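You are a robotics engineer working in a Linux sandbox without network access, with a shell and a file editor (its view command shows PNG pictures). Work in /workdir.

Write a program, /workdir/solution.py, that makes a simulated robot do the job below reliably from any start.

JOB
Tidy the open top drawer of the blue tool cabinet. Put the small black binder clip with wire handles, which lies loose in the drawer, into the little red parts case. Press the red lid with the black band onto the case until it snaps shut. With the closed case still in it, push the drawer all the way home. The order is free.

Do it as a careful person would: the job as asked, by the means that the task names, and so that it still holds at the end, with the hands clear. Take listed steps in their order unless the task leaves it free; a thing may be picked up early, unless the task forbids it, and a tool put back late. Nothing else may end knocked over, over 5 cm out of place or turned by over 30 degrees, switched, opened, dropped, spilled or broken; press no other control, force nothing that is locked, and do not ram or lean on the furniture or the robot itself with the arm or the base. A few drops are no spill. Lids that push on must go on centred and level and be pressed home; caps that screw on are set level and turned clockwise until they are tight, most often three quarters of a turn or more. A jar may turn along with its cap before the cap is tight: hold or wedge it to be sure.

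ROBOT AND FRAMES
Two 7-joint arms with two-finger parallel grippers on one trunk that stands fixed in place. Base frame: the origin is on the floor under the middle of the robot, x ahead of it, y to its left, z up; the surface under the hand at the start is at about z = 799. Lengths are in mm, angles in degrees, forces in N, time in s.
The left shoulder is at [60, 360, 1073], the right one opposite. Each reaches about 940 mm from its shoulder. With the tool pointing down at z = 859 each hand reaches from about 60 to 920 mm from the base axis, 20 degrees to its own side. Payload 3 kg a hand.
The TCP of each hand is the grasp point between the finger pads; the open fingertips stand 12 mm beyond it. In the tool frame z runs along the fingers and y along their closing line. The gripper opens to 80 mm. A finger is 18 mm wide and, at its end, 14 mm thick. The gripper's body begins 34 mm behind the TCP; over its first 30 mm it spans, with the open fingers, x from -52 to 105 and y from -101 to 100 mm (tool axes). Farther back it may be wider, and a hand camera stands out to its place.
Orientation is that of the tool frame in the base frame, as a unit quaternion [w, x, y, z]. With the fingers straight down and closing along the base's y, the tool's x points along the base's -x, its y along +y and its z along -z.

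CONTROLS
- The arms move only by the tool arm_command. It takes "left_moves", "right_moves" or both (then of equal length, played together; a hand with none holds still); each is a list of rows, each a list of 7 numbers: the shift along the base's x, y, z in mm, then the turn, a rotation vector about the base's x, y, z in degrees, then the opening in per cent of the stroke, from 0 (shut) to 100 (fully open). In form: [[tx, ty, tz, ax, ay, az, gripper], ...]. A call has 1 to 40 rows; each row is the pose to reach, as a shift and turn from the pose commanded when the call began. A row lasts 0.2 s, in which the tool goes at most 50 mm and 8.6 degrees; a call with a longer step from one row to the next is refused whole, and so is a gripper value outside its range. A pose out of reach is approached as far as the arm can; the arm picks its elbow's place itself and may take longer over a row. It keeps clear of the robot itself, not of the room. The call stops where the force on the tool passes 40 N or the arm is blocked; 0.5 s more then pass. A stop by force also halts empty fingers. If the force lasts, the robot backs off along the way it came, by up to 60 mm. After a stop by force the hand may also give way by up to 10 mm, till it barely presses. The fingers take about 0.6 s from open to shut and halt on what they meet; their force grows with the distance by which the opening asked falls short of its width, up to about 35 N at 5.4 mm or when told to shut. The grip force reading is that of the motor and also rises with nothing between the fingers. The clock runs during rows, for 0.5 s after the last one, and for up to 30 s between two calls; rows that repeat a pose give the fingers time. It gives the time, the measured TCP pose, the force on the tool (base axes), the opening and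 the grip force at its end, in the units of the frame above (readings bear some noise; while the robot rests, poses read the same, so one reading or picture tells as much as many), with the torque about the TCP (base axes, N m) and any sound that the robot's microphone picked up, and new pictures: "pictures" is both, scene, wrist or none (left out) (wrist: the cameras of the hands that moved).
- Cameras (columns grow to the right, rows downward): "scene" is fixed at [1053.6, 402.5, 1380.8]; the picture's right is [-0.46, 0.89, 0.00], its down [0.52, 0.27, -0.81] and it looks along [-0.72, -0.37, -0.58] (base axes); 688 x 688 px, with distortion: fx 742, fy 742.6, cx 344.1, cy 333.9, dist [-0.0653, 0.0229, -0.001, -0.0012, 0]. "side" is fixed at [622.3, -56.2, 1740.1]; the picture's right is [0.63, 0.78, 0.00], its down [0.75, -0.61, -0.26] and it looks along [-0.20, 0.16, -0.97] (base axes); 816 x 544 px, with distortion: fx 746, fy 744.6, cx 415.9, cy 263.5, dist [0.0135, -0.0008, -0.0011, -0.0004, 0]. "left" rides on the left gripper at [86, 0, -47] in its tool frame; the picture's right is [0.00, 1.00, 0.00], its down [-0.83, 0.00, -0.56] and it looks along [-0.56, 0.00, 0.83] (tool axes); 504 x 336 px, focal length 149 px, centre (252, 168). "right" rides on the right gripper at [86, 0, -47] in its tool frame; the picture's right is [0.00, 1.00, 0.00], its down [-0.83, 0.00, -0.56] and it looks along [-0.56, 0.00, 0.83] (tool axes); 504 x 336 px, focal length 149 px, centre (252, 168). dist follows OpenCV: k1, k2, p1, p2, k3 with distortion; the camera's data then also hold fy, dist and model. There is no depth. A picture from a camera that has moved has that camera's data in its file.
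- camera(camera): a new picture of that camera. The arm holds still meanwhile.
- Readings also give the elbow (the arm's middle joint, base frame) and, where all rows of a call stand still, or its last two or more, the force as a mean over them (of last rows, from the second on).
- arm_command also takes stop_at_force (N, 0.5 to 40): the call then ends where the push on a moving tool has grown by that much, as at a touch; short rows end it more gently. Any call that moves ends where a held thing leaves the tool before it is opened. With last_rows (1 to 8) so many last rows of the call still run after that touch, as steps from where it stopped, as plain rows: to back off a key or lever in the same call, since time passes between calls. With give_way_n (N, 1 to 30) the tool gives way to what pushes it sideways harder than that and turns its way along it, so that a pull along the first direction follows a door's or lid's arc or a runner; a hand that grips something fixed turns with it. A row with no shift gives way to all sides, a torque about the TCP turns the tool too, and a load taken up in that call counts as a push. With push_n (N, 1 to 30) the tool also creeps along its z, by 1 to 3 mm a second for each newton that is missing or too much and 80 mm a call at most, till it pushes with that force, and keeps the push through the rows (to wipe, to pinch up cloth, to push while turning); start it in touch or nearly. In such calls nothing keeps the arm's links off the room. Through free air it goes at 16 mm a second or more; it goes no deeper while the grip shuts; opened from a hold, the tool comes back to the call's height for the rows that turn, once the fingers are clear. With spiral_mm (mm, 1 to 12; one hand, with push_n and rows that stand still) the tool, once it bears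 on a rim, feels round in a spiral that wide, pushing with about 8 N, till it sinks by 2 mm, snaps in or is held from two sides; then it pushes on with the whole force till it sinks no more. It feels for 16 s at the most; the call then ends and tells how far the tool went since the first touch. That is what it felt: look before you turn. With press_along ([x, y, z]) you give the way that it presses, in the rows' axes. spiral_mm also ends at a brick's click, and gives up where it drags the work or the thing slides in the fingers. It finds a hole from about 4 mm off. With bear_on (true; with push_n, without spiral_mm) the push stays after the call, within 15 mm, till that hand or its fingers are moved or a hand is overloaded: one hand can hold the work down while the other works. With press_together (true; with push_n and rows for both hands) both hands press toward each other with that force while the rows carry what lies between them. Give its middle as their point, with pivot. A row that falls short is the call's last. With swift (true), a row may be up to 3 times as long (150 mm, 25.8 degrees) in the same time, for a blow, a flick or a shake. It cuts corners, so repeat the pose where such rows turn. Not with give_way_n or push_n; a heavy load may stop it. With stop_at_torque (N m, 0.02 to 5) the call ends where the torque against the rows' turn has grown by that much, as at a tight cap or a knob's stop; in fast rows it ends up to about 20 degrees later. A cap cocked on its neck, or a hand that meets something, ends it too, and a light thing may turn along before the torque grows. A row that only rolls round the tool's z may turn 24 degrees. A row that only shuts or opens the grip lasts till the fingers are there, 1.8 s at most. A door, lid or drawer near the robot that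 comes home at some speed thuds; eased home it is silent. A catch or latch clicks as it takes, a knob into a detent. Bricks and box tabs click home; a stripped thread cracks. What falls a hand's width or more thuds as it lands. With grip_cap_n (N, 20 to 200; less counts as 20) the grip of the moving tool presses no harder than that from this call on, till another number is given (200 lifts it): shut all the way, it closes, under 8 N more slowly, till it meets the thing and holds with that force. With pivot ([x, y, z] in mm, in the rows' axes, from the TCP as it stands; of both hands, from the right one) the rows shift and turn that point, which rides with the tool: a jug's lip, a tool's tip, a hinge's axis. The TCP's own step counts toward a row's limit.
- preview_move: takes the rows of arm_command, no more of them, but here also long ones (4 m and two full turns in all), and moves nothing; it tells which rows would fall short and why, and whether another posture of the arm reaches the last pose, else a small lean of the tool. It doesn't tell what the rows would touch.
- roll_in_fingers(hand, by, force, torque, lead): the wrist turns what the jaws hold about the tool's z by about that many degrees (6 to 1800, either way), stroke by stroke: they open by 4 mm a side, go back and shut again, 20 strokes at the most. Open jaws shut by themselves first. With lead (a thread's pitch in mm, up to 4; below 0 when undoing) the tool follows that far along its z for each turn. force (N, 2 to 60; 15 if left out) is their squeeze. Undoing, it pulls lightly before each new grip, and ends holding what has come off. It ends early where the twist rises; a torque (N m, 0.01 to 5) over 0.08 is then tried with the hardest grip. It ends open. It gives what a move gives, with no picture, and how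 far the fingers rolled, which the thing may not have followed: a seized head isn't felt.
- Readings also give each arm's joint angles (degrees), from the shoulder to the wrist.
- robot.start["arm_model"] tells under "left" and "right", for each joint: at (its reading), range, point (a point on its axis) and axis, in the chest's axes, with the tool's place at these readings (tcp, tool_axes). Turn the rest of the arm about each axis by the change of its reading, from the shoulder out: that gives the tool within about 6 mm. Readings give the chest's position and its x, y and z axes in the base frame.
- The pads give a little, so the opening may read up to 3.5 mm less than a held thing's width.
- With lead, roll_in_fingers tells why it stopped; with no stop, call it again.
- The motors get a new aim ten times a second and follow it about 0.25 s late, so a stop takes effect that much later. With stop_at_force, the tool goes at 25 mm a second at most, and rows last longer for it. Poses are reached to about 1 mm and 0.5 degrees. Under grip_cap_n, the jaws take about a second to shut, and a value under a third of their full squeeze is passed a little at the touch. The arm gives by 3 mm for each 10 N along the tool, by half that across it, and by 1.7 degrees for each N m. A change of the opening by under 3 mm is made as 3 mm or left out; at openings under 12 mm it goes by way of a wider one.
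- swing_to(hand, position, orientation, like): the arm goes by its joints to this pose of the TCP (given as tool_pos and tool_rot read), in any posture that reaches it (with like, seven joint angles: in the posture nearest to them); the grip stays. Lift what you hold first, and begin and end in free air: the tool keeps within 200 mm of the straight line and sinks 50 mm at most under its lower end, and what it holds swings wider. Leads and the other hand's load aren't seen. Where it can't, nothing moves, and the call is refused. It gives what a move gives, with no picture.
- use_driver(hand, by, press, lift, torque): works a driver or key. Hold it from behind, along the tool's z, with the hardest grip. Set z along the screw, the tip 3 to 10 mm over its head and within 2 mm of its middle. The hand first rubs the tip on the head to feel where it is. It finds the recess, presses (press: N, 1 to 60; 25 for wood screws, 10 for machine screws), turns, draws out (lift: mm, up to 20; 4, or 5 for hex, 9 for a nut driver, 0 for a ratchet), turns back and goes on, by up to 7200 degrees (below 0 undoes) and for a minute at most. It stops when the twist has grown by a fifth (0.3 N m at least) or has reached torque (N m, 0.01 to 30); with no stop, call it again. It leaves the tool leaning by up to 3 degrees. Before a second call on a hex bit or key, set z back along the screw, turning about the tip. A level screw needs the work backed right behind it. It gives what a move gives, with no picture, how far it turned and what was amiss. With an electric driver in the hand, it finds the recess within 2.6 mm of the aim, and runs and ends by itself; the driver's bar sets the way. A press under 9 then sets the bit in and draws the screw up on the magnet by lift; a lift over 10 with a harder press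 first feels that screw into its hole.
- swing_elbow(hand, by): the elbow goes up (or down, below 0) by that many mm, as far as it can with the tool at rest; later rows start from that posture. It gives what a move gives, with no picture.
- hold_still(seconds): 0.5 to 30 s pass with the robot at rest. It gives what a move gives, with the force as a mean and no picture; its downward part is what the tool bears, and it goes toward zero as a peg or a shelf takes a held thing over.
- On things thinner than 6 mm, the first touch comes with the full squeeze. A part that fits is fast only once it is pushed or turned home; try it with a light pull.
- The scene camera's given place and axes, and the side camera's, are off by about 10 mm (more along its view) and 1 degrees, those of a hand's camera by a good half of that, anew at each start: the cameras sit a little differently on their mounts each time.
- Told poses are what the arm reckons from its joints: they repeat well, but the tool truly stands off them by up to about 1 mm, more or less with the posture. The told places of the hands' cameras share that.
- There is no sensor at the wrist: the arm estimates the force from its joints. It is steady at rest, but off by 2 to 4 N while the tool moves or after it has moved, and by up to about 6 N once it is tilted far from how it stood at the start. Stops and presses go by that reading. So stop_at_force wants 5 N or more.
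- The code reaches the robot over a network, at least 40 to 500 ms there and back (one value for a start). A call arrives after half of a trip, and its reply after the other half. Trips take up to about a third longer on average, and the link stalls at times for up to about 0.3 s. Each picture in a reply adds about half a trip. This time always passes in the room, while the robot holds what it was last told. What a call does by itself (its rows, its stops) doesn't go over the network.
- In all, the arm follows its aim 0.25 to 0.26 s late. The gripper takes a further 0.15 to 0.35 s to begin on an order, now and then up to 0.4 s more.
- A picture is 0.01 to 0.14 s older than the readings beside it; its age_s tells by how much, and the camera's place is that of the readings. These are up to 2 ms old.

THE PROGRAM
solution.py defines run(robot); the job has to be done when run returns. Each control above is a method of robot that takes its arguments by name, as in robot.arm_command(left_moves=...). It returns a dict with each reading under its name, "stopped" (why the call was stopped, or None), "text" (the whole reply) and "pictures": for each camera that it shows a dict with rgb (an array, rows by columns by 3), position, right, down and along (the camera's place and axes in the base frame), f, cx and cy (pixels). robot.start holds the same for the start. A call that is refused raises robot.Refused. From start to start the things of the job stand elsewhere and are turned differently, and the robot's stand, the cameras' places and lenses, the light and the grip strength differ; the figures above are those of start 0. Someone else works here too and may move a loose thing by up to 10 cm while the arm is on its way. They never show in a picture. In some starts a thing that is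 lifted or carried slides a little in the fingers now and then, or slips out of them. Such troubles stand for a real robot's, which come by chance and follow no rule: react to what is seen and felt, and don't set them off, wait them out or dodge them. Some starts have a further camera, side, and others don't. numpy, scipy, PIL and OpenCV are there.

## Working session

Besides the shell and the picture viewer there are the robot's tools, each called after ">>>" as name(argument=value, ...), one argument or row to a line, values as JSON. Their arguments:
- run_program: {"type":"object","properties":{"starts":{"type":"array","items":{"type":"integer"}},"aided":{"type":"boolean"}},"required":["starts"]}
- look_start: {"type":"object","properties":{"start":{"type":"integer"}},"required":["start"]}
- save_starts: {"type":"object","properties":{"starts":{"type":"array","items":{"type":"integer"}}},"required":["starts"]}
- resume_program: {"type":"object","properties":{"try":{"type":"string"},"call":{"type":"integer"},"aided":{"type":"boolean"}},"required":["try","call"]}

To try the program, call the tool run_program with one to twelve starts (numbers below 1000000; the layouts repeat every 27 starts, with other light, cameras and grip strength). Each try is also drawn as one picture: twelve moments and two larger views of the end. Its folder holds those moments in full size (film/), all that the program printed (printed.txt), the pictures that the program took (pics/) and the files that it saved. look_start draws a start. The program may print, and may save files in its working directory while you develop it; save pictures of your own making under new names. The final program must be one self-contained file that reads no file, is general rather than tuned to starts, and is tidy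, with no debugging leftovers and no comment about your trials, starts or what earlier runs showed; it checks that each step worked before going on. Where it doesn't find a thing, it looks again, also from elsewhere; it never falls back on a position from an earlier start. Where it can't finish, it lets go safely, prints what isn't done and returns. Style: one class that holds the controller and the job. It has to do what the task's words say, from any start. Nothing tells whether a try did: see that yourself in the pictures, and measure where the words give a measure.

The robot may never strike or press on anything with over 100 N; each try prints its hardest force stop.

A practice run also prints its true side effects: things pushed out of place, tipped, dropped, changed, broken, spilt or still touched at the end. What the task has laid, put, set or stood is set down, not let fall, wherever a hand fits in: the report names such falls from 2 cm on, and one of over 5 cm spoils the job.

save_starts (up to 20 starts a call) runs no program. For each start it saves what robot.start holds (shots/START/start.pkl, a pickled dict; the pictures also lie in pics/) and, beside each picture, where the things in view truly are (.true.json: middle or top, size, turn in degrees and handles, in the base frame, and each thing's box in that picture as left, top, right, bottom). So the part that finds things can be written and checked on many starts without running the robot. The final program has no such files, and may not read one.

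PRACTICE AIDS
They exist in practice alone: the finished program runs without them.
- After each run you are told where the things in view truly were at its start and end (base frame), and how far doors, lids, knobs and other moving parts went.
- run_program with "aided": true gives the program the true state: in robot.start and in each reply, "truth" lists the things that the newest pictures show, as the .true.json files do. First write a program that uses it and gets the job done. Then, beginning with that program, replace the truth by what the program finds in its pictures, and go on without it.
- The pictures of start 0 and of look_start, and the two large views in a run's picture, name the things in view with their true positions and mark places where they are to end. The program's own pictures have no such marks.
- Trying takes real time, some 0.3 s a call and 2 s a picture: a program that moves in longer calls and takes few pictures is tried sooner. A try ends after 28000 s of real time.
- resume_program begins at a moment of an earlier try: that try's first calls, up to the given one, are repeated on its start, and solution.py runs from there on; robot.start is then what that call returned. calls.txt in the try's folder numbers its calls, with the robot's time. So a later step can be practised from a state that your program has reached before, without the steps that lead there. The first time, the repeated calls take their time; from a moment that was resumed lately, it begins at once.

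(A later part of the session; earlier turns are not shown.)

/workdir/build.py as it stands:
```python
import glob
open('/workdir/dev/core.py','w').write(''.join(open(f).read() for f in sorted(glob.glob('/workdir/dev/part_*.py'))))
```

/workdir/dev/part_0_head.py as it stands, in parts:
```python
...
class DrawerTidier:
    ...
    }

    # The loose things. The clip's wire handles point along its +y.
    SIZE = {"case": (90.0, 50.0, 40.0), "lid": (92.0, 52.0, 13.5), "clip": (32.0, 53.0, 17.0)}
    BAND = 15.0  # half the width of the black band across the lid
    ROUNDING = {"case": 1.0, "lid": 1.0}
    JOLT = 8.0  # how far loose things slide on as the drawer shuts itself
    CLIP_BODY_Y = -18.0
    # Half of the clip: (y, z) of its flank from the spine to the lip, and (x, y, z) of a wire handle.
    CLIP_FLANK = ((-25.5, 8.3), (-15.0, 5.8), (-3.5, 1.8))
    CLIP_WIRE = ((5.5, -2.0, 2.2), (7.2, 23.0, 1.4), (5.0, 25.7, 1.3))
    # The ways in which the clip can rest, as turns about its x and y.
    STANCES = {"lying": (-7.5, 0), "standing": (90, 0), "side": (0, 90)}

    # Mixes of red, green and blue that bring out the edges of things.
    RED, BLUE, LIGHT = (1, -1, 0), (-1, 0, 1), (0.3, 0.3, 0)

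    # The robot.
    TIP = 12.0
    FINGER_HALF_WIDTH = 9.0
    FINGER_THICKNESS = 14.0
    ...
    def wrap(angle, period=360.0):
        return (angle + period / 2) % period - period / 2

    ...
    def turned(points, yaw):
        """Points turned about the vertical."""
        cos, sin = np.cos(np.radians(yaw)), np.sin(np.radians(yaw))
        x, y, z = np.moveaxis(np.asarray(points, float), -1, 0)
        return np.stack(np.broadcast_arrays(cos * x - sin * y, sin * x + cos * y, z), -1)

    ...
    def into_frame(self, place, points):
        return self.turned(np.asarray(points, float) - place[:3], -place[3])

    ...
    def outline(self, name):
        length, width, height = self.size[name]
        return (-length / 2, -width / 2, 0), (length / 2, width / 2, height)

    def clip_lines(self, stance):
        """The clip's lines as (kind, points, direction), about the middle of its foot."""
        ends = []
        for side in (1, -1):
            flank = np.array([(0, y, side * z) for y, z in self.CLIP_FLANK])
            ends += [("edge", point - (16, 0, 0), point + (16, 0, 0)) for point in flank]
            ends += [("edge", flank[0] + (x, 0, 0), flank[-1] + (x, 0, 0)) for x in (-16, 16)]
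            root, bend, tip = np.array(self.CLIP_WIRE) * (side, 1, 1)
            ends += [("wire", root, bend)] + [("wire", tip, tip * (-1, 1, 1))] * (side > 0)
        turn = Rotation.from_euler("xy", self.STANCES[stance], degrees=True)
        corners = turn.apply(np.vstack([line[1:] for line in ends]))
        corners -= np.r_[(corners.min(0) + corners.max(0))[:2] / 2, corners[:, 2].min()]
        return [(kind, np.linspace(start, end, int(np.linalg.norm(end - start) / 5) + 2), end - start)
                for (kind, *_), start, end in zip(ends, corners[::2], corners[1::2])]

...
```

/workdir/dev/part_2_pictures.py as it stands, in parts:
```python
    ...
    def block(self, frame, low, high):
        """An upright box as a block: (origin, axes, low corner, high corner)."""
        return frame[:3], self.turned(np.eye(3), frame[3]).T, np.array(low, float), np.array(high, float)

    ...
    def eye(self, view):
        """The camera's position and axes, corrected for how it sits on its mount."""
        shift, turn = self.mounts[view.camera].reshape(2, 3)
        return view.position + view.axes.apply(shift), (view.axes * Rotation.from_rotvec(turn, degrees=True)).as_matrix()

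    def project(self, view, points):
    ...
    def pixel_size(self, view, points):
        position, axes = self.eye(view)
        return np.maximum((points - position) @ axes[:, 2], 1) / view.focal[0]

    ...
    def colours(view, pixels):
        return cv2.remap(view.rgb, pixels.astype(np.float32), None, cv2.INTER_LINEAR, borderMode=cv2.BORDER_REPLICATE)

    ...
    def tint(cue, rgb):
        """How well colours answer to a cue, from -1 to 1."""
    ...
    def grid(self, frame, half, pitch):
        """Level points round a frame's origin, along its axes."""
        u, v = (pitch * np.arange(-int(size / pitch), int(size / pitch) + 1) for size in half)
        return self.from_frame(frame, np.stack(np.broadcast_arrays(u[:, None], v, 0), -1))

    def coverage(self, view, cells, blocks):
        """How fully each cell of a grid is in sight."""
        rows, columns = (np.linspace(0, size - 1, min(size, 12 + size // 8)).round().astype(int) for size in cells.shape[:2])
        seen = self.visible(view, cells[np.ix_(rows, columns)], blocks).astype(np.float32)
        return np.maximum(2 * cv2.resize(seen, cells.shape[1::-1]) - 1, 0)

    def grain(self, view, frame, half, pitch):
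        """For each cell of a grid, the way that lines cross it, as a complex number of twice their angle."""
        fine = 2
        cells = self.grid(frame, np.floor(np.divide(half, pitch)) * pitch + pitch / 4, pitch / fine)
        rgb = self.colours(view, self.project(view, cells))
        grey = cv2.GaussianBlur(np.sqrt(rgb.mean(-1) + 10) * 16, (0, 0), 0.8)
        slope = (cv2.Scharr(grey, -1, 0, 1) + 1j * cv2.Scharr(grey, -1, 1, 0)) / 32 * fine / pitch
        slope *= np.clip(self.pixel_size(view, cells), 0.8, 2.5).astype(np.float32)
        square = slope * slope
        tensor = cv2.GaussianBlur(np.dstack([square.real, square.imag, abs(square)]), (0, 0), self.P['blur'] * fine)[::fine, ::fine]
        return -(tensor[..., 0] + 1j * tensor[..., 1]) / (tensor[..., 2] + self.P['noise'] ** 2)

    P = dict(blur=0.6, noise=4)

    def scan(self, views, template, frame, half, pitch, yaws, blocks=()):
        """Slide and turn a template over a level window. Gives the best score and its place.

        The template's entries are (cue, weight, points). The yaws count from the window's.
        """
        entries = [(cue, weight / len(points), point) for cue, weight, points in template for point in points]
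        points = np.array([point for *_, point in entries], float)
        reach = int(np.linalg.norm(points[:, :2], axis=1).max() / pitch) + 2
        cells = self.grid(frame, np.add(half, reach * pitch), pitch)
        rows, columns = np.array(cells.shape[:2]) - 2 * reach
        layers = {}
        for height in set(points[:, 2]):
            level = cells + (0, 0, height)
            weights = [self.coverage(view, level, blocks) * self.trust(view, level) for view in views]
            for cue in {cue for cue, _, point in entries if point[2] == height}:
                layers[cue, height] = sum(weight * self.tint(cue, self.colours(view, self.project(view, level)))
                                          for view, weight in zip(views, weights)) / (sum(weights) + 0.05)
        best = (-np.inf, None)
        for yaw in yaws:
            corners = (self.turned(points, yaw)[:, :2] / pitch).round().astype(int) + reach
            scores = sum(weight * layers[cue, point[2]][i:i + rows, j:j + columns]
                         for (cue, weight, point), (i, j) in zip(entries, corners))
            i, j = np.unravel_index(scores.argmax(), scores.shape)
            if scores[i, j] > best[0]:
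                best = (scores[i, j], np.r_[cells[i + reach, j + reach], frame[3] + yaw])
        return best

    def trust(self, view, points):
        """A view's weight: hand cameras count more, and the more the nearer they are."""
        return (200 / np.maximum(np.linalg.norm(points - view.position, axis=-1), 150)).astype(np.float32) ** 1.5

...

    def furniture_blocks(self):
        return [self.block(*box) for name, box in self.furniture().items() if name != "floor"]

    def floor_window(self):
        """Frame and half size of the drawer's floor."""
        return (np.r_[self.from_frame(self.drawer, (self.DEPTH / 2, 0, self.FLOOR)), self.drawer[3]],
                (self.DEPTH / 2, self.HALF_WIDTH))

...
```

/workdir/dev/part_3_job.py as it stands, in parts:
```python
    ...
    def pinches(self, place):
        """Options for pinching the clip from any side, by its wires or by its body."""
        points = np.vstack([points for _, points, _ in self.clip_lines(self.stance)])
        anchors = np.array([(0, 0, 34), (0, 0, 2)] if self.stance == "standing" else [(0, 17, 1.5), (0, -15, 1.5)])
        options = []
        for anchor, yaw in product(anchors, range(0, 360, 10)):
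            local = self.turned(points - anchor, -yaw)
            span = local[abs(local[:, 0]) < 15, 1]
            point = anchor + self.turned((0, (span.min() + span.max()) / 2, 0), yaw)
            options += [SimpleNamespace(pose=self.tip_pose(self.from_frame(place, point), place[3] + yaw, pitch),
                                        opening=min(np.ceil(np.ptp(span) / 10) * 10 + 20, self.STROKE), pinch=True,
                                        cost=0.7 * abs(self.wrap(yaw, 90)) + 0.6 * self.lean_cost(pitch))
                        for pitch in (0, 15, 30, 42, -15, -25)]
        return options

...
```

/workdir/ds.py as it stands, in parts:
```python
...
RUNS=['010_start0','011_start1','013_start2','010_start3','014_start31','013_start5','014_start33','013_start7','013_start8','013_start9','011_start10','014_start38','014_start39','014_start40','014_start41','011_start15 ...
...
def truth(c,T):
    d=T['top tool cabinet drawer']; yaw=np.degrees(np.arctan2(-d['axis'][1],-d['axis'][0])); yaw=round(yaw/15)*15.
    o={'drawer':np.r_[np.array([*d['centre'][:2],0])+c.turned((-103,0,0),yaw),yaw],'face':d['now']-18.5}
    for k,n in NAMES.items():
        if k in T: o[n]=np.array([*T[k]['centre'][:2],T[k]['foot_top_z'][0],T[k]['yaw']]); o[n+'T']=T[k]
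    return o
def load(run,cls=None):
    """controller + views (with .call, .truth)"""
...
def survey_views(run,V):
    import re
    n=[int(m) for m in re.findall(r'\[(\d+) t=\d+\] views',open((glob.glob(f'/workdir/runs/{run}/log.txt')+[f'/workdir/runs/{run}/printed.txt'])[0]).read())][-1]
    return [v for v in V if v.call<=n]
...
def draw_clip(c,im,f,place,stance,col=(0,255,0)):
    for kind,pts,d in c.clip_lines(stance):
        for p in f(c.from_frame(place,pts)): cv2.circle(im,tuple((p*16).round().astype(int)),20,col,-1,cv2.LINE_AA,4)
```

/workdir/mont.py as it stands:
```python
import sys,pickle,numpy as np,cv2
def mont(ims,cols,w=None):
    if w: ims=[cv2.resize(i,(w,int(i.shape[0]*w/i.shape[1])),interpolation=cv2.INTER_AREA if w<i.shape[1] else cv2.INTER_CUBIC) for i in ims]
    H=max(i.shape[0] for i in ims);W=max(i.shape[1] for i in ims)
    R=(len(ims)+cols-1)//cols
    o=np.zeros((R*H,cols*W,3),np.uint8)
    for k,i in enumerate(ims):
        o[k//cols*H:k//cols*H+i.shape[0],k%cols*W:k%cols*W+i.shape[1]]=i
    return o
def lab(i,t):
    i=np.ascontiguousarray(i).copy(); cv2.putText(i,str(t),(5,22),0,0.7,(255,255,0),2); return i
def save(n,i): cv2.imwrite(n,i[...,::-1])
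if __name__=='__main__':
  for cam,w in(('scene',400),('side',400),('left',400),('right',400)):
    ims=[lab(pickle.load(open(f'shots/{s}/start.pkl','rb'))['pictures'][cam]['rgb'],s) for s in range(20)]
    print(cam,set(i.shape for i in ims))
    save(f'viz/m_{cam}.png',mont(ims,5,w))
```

View /workdir/viz/a.png

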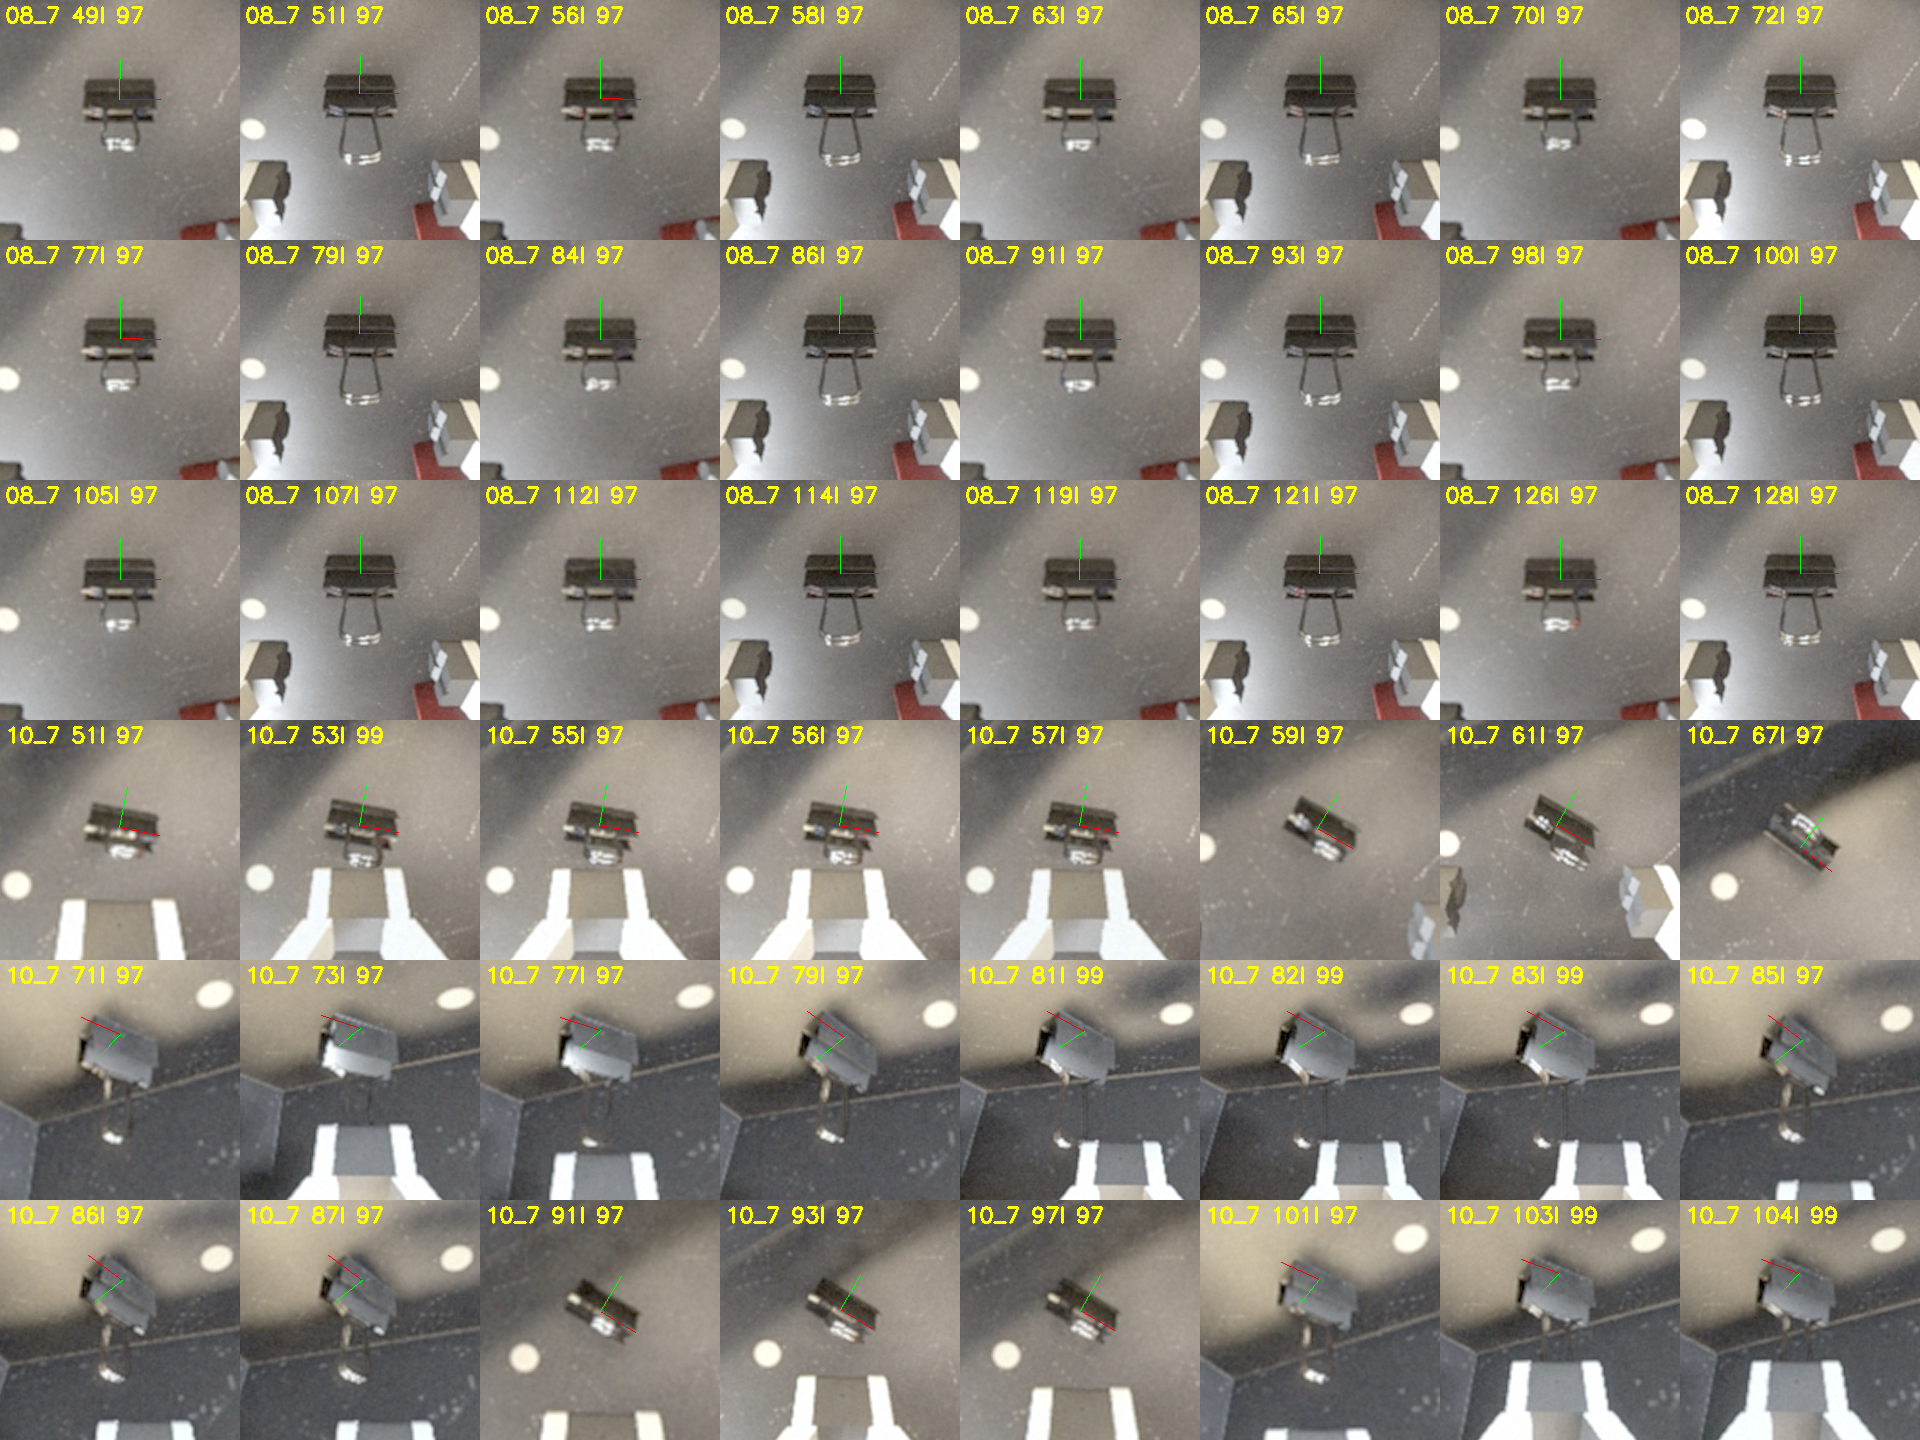

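```bash
cd /workdir && python3 - <<'E'
s=open('dev/part_0_head.py').read()
a=s.index("    # Half of the clip"); b=s.index("    # The ways in which the clip")
s=s[:a]+'''    # A quarter of the clip, as lines (start, end, outward way): the spine, the knee and the lip
    # across it, the rim of its open side, and a wire handle.
    CLIP_LINES = (((0, -25.3, 7.6), (15, -25.3, 7.6), (0, -0.7, 0.7)), ((0, -9, 7), (15, -9, 7), (0, 0.3, 1)),
                  ((0, -5, 1), (9, -5, 1), (0, 1, 0)), ((16.3, -24, 7.4), (16.3, -9, 6), (0.7, 0, 0.7)),
                  ((16.3, -25.3, 0), (16.3, -25.3, 7), (0.7, -0.7, 0)), ((13, -5.5, 1), (7, -1.5, 1), (0, 1, 0)),
                  ((5.3, 1, 0.5), (7, 22, 0.5), (1, 0, 0)), ((0, 26, 0.5), (4.5, 26, 0.5), (0, 1, 0)))
'''+s[b:]
s=s.replace('"lying": (-7.5, 0)','"lying": (-7, 0)')
a=s.index("    def clip_lines"); b=s.index("    def furniture")
s=s[:a]+'''    def clip_lines(self, stance, step=5.0):
        """The clip's lines as (points, direction, outward way), about the middle of its foot."""
        turn = Rotation.from_euler("xy", self.STANCES[stance], degrees=True).as_matrix()
        lines = np.vstack([np.array(self.CLIP_LINES) * (x, 1, z) for x in (1, -1) for z in (1, -1)]) @ turn.T
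        ends = lines[:, :2].reshape(-1, 3)
        lines[:, :2] -= np.r_[(ends.min(0) + ends.max(0))[:2] / 2, ends[:, 2].min()]
        counts = np.ceil(np.linalg.norm(lines[:, 1] - lines[:, 0], axis=1) / step)
        return [(start + np.outer((np.arange(count) + 0.5) / count, end - start), end - start, outward)
                for (start, end, outward), count in zip(lines, counts)]

'''+s[b:]
open('dev/part_0_head.py','w').write(s)
s=open('dev/part_3_job.py').read()
s=s.replace("[points for _, points, _ in self.clip_lines(self.stance)]","[points for points, *_ in self.clip_lines(self.stance, 2)]")
open('dev/part_3_job.py','w').write(s)
s=open('dev/part_2_pictures.py').read()
a=s.index('    def grain'); b=s.index('    def trust')
s=s[:a]+'''    def grain(self, view, frame, half, pitch):
        """For each cell of a grid, the way that a line crosses it, as a complex number of twice its angle."""
        cells = self.grid(frame, np.floor(np.divide(half, pitch)) * pitch + pitch / 4, pitch / 2)
        grey = cv2.cvtColor(self.colours(view, self.project(view, cells)), cv2.COLOR_RGB2GRAY)
        grey = cv2.GaussianBlur(16 * np.sqrt(grey + 10), (0, 0), self.P['pre'])
        slope = (cv2.Scharr(grey, -1, 0, 1) + 1j * cv2.Scharr(grey, -1, 1, 0)) / (16 * pitch)
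        square = (slope * np.clip(self.pixel_size(view, cells), *self.P['px']).astype(np.float32)) ** 2
        tensor = cv2.GaussianBlur(np.dstack([square.real, square.imag, abs(square)]), (0, 0), self.P['blur'])[::2, ::2]
        return -(tensor[..., 0] + 1j * tensor[..., 1]) / (tensor[..., 2] + self.P['noise'] ** 2)

    P = dict(blur=1.2, noise=4, pre=0.8, px=(0.8, 2.5), w0=0.05)

    def layer(self, views, cue, frame, half, pitch, blocks):
        """What the views, taken together, say for a cue at each cell of a level grid."""
        cells = self.grid(frame, half, pitch)
        total, weights = np.zeros((2, *cells.shape[:2]), np.float32)
        for view in views:
            weight = self.coverage(view, cells, blocks) * self.trust(view, cells)
            if not weight.any():
                continue
            if cue == "line":
                evidence = self.grain(view, frame, half, pitch)
            elif cue == "upright":
                u, v, z = np.moveaxis(self.turned(cells - self.eye(view)[0], -frame[3]), -1, 0)
                evidence = (self.grain(view, frame, half, pitch) * (u - 1j * v) ** 2).real / (u * u + v * v + z * z / 25)
            else:
                evidence = self.tint(cue, self.colours(view, self.project(view, cells)))
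            total, weights = total + weight * evidence, weights + weight
        return total / (weights + self.P['w0'])

    def scan(self, views, template, frame, half, pitch, yaws, blocks=()):
        """Slide and turn a template over a level window. Gives the best score and its place.

        The template's entries are (cue, weight, points). The yaws count from the window's.
        """
        cues, weights, points = zip(*[(cue, weight / len(points), point)
                                      for cue, weight, points in template for point in points])
        points = np.array(points, float)
        reach = int(np.linalg.norm(points[:, :2], axis=1).max() / pitch) + 2
        cells = self.grid(frame, half, pitch)
        rows, columns = cells.shape[:2]
        layers = {(cue, z): self.layer(views, cue, frame + (0, 0, z, 0), np.add(half, (reach + 0.01) * pitch), pitch, blocks)
                  for cue, z in set(zip(cues, points[:, 2]))}
        best = (-np.inf, None)
        for yaw in yaws:
            corners = (self.turned(points, yaw)[:, :2] / pitch).round().astype(int) + reach
            spin = {"line": np.exp(-2j * np.radians(yaw))}
            scores = sum(np.real(np.complex64(weight * spin.get(cue, 1)) * layers[cue, z][i:i + rows, j:j + columns])
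                         for cue, weight, z, (i, j) in zip(cues, weights, points[:, 2], corners))
            cell = np.unravel_index(scores.argmax(), scores.shape)
            if scores[cell] > best[0]:
                best = (scores[cell], np.r_[cells[cell], frame[3] + yaw])
        return best

    def clip_template(self, stance, pitch):
        """The lines that the clip shows; those that face upward count most."""
        template = []
        for points, (x, y, z), outward in self.clip_lines(stance):
            weight = len(points) * np.clip(0.6 + 0.6 * outward[2], 0, 1)
            points[:, 2] = np.round(points[:, 2] / (2 * pitch)) * 2 * pitch
            upright = abs(z) > np.hypot(x, y)
            template += [("upright", weight, points) if upright else ("line", weight * np.exp(-2j * np.arctan2(y, x)), points)]
        total = sum(abs(weight) for _, weight, _ in template)
        return [(cue, weight / total, points) for cue, weight, points in template if weight]

'''+s[b:]
open('dev/part_2_pictures.py','w').write(s)
s=open('ds.py').read()
s=s.replace("for kind,pts,d in c.clip_lines","for pts,d,_ in c.clip_lines")
open('ds.py','w').write(s)
E
python3 build.py; cat > t28.py <<'E'
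from ds import *
M=pickle.load(open('mounts.pkl','rb')); o=[]
for run in RUNS:
    c,V=load(run); t=V[0].truth; S=survey_views(run,V); t0=time.time()
    c.mounts,c.marks=M[run]; c.drawer=t['drawer']; c.face=t['face']
    T=S[-1].truth; S=[v for v in S if all(np.allclose(v.truth[n],T[n],atol=1.5) for n in('clip','case'))]
    B=c.furniture_blocks()+[c.block(T[n],np.add(c.outline(n)[0],-3),np.add(c.outline(n)[1],3)) for n in('case','lid')]
    s,p=c.scan(S,c.clip_template('lying',2),*c.floor_window(),2,range(0,360,10),B); t1=time.time()
    s2,p2=c.scan(S,c.clip_template('lying',1),p,(5,5),1,range(-10,11,2),B)
    s0,p0=c.scan(S,c.clip_template('lying',2),*c.floor_window(),2,range(0,360,10),B+[c.block(T['clip'],(-20,-30,-1),(20,30,20))])
    e=lambda p:np.r_[c.into_frame(T['clip'],p[:3])[:2],c.wrap(p[3]-T['clip'][3])]
    print(run,len(S),'%.2f'%s,e(p),'%.2f'%s2,e(p2),'bg %.2f'%s0,c.into_frame(c.drawer,p0[:3])[:2],round(t1-t0,1),flush=True)
E
python3 t28.py | sed 's/  */ /g'
```

```text
010_start0 11 0.41 [-1.2 1. 1. ] 0.52 [-0.2 0.1 1. ] bg 0.24 [ 124.5 -160. ] 4.5
011_start1 13 0.39 [-1.3 -1.8 3. ] 0.51 [ 0.6 -0.7 -3. ] bg 0.23 [ 164.5 -120. ] 5.1
013_start2 16 0.48 [0.4 0.3 0. ] 0.57 [ 0.4 -0.7 0. ] bg 0.26 [80.5 36. ] 5.3
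010_start3 16 0.38 [-0.8 -2.6 1. ] 0.50 [-0.8 -1.6 1. ] bg 0.26 [ 26.5 -16. ] 5.9
014_start31 16 0.37 [-0.5 0.2 -1. ] 0.44 [-0.5 0.2 1. ] bg 0.23 [ 138.5 -100. ] 5.9
013_start5 16 0.42 [ 0.1 -1.1 0. ] 0.52 [-0.9 -0.1 0. ] bg 0.28 [ 28.5 158. ] 5.8
014_start33 16 0.35 [ 0.1 -0.1 -2. ] 0.40 [ 0.1 -0.1 0. ] bg 0.26 [182.5 30. ] 5.0
013_start7 16 0.32 [-2.4 -1.8 6. ] 0.38 [-2.4 -1.8 4. ] bg 0.29 [230.5 296. ] 5.2
013_start8 16 0.38 [ 1.1 0.1 -1. ] 0.47 [-0.9 0.1 3. ] bg 0.24 [ 6.5 300. ] 5.8
013_start9 15 0.41 [ 1.3 1. -5. ] 0.52 [0.3 0.1 1. ] bg 0.27 [240.5 120. ] 5.6
011_start10 16 0.48 [ 0.4 -0.3 -3. ] 0.55 [-0.6 -0.2 1. ] bg 0.27 [264.5 186. ] 4.9
014_start38 16 0.26 [ 1.8 -0.5 -3. ] 0.35 [ 0.8 0.5 -1. ] bg 0.24 [192.5 196. ] 6.1
014_start39 16 0.45 [-0.1 1. -2. ] 0.56 [-1.2 0. 0. ] bg 0.31 [50.5 10. ] 5.5
014_start40 16 0.40 [ 1.5 -0.1 -3. ] 0.51 [-0.4 1. 1. ] bg 0.26 [ 4.5 300. ] 5.6
014_start41 16 0.40 [ 0.9 -1.6 4. ] 0.51 [ 0.9 -1.6 0. ] bg 0.26 [218.5 128. ] 5.6
011_start15 13 0.34 [ 1.8 0. -5. ] 0.47 [-0.2 0.2 1. ] bg 0.22 [ 6.5 288. ] 4.9
014_start43 16 0.48 [ 0.5 -0.6 -4. ] 0.62 [-1.5 0.5 0. ] bg 0.23 [ 74.5 -48. ] 5.0
013_start17 16 0.42 [-0.6 0.7 -2. ] 0.50 [-0.7 -0.3 0. ] bg 0.27 [70.5 4. ] 5.7
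014_start45 16 0.36 [ 0.5 -0.1 2. ] 0.44 [ 1.5 -0. -2. ] bg 0.22 [ 128.5 -114. ] 5.4
011_start19 14 0.44 [-1.1 0.5 4. ] 0.56 [-0.1 0.6 2. ] bg 0.25 [ 30.5 -26. ] 5.0
```

```bash
cd /workdir && cat > t29.py <<'E'
from ds import *
M=pickle.load(open('mounts.pkl','rb')); o=[]
for run in ['013_start7','014_start38','014_start39','014_start33']:
    c,V=load(run); t=V[0].truth; S=survey_views(run,V); t0=time.time()
    c.mounts,c.marks=M[run]; c.drawer=t['drawer']; c.face=t['face']
    T=S[-1].truth; S=[v for v in S if all(np.allclose(v.truth[n],T[n],atol=1.5) for n in('clip','case'))]
    B=c.furniture_blocks()+[c.block(T[n],np.add(c.outline(n)[0],-3),np.add(c.outline(n)[1],3)) for n in('case','lid')]
    fr,half=c.floor_window()
    for h in (4,16):
        z=c.layer(S,'line',fr+[0,0,h,0],np.add(half,10),2,B)
        hsv=np.dstack([(np.angle(z)%(2*np.pi))/2/np.pi*180,np.full(z.shape,255),np.clip(abs(z)*400,0,255)]).astype(np.uint8)
        o.append(lab(cv2.resize(cv2.cvtColor(hsv,cv2.COLOR_HSV2RGB)[:175],None,fx=3,fy=3,interpolation=cv2.INTER_NEAREST),f'{run} {h}'))
save('viz/a.png',mont(o,2))
E
python3 t29.py
```

```text
(no output)
```

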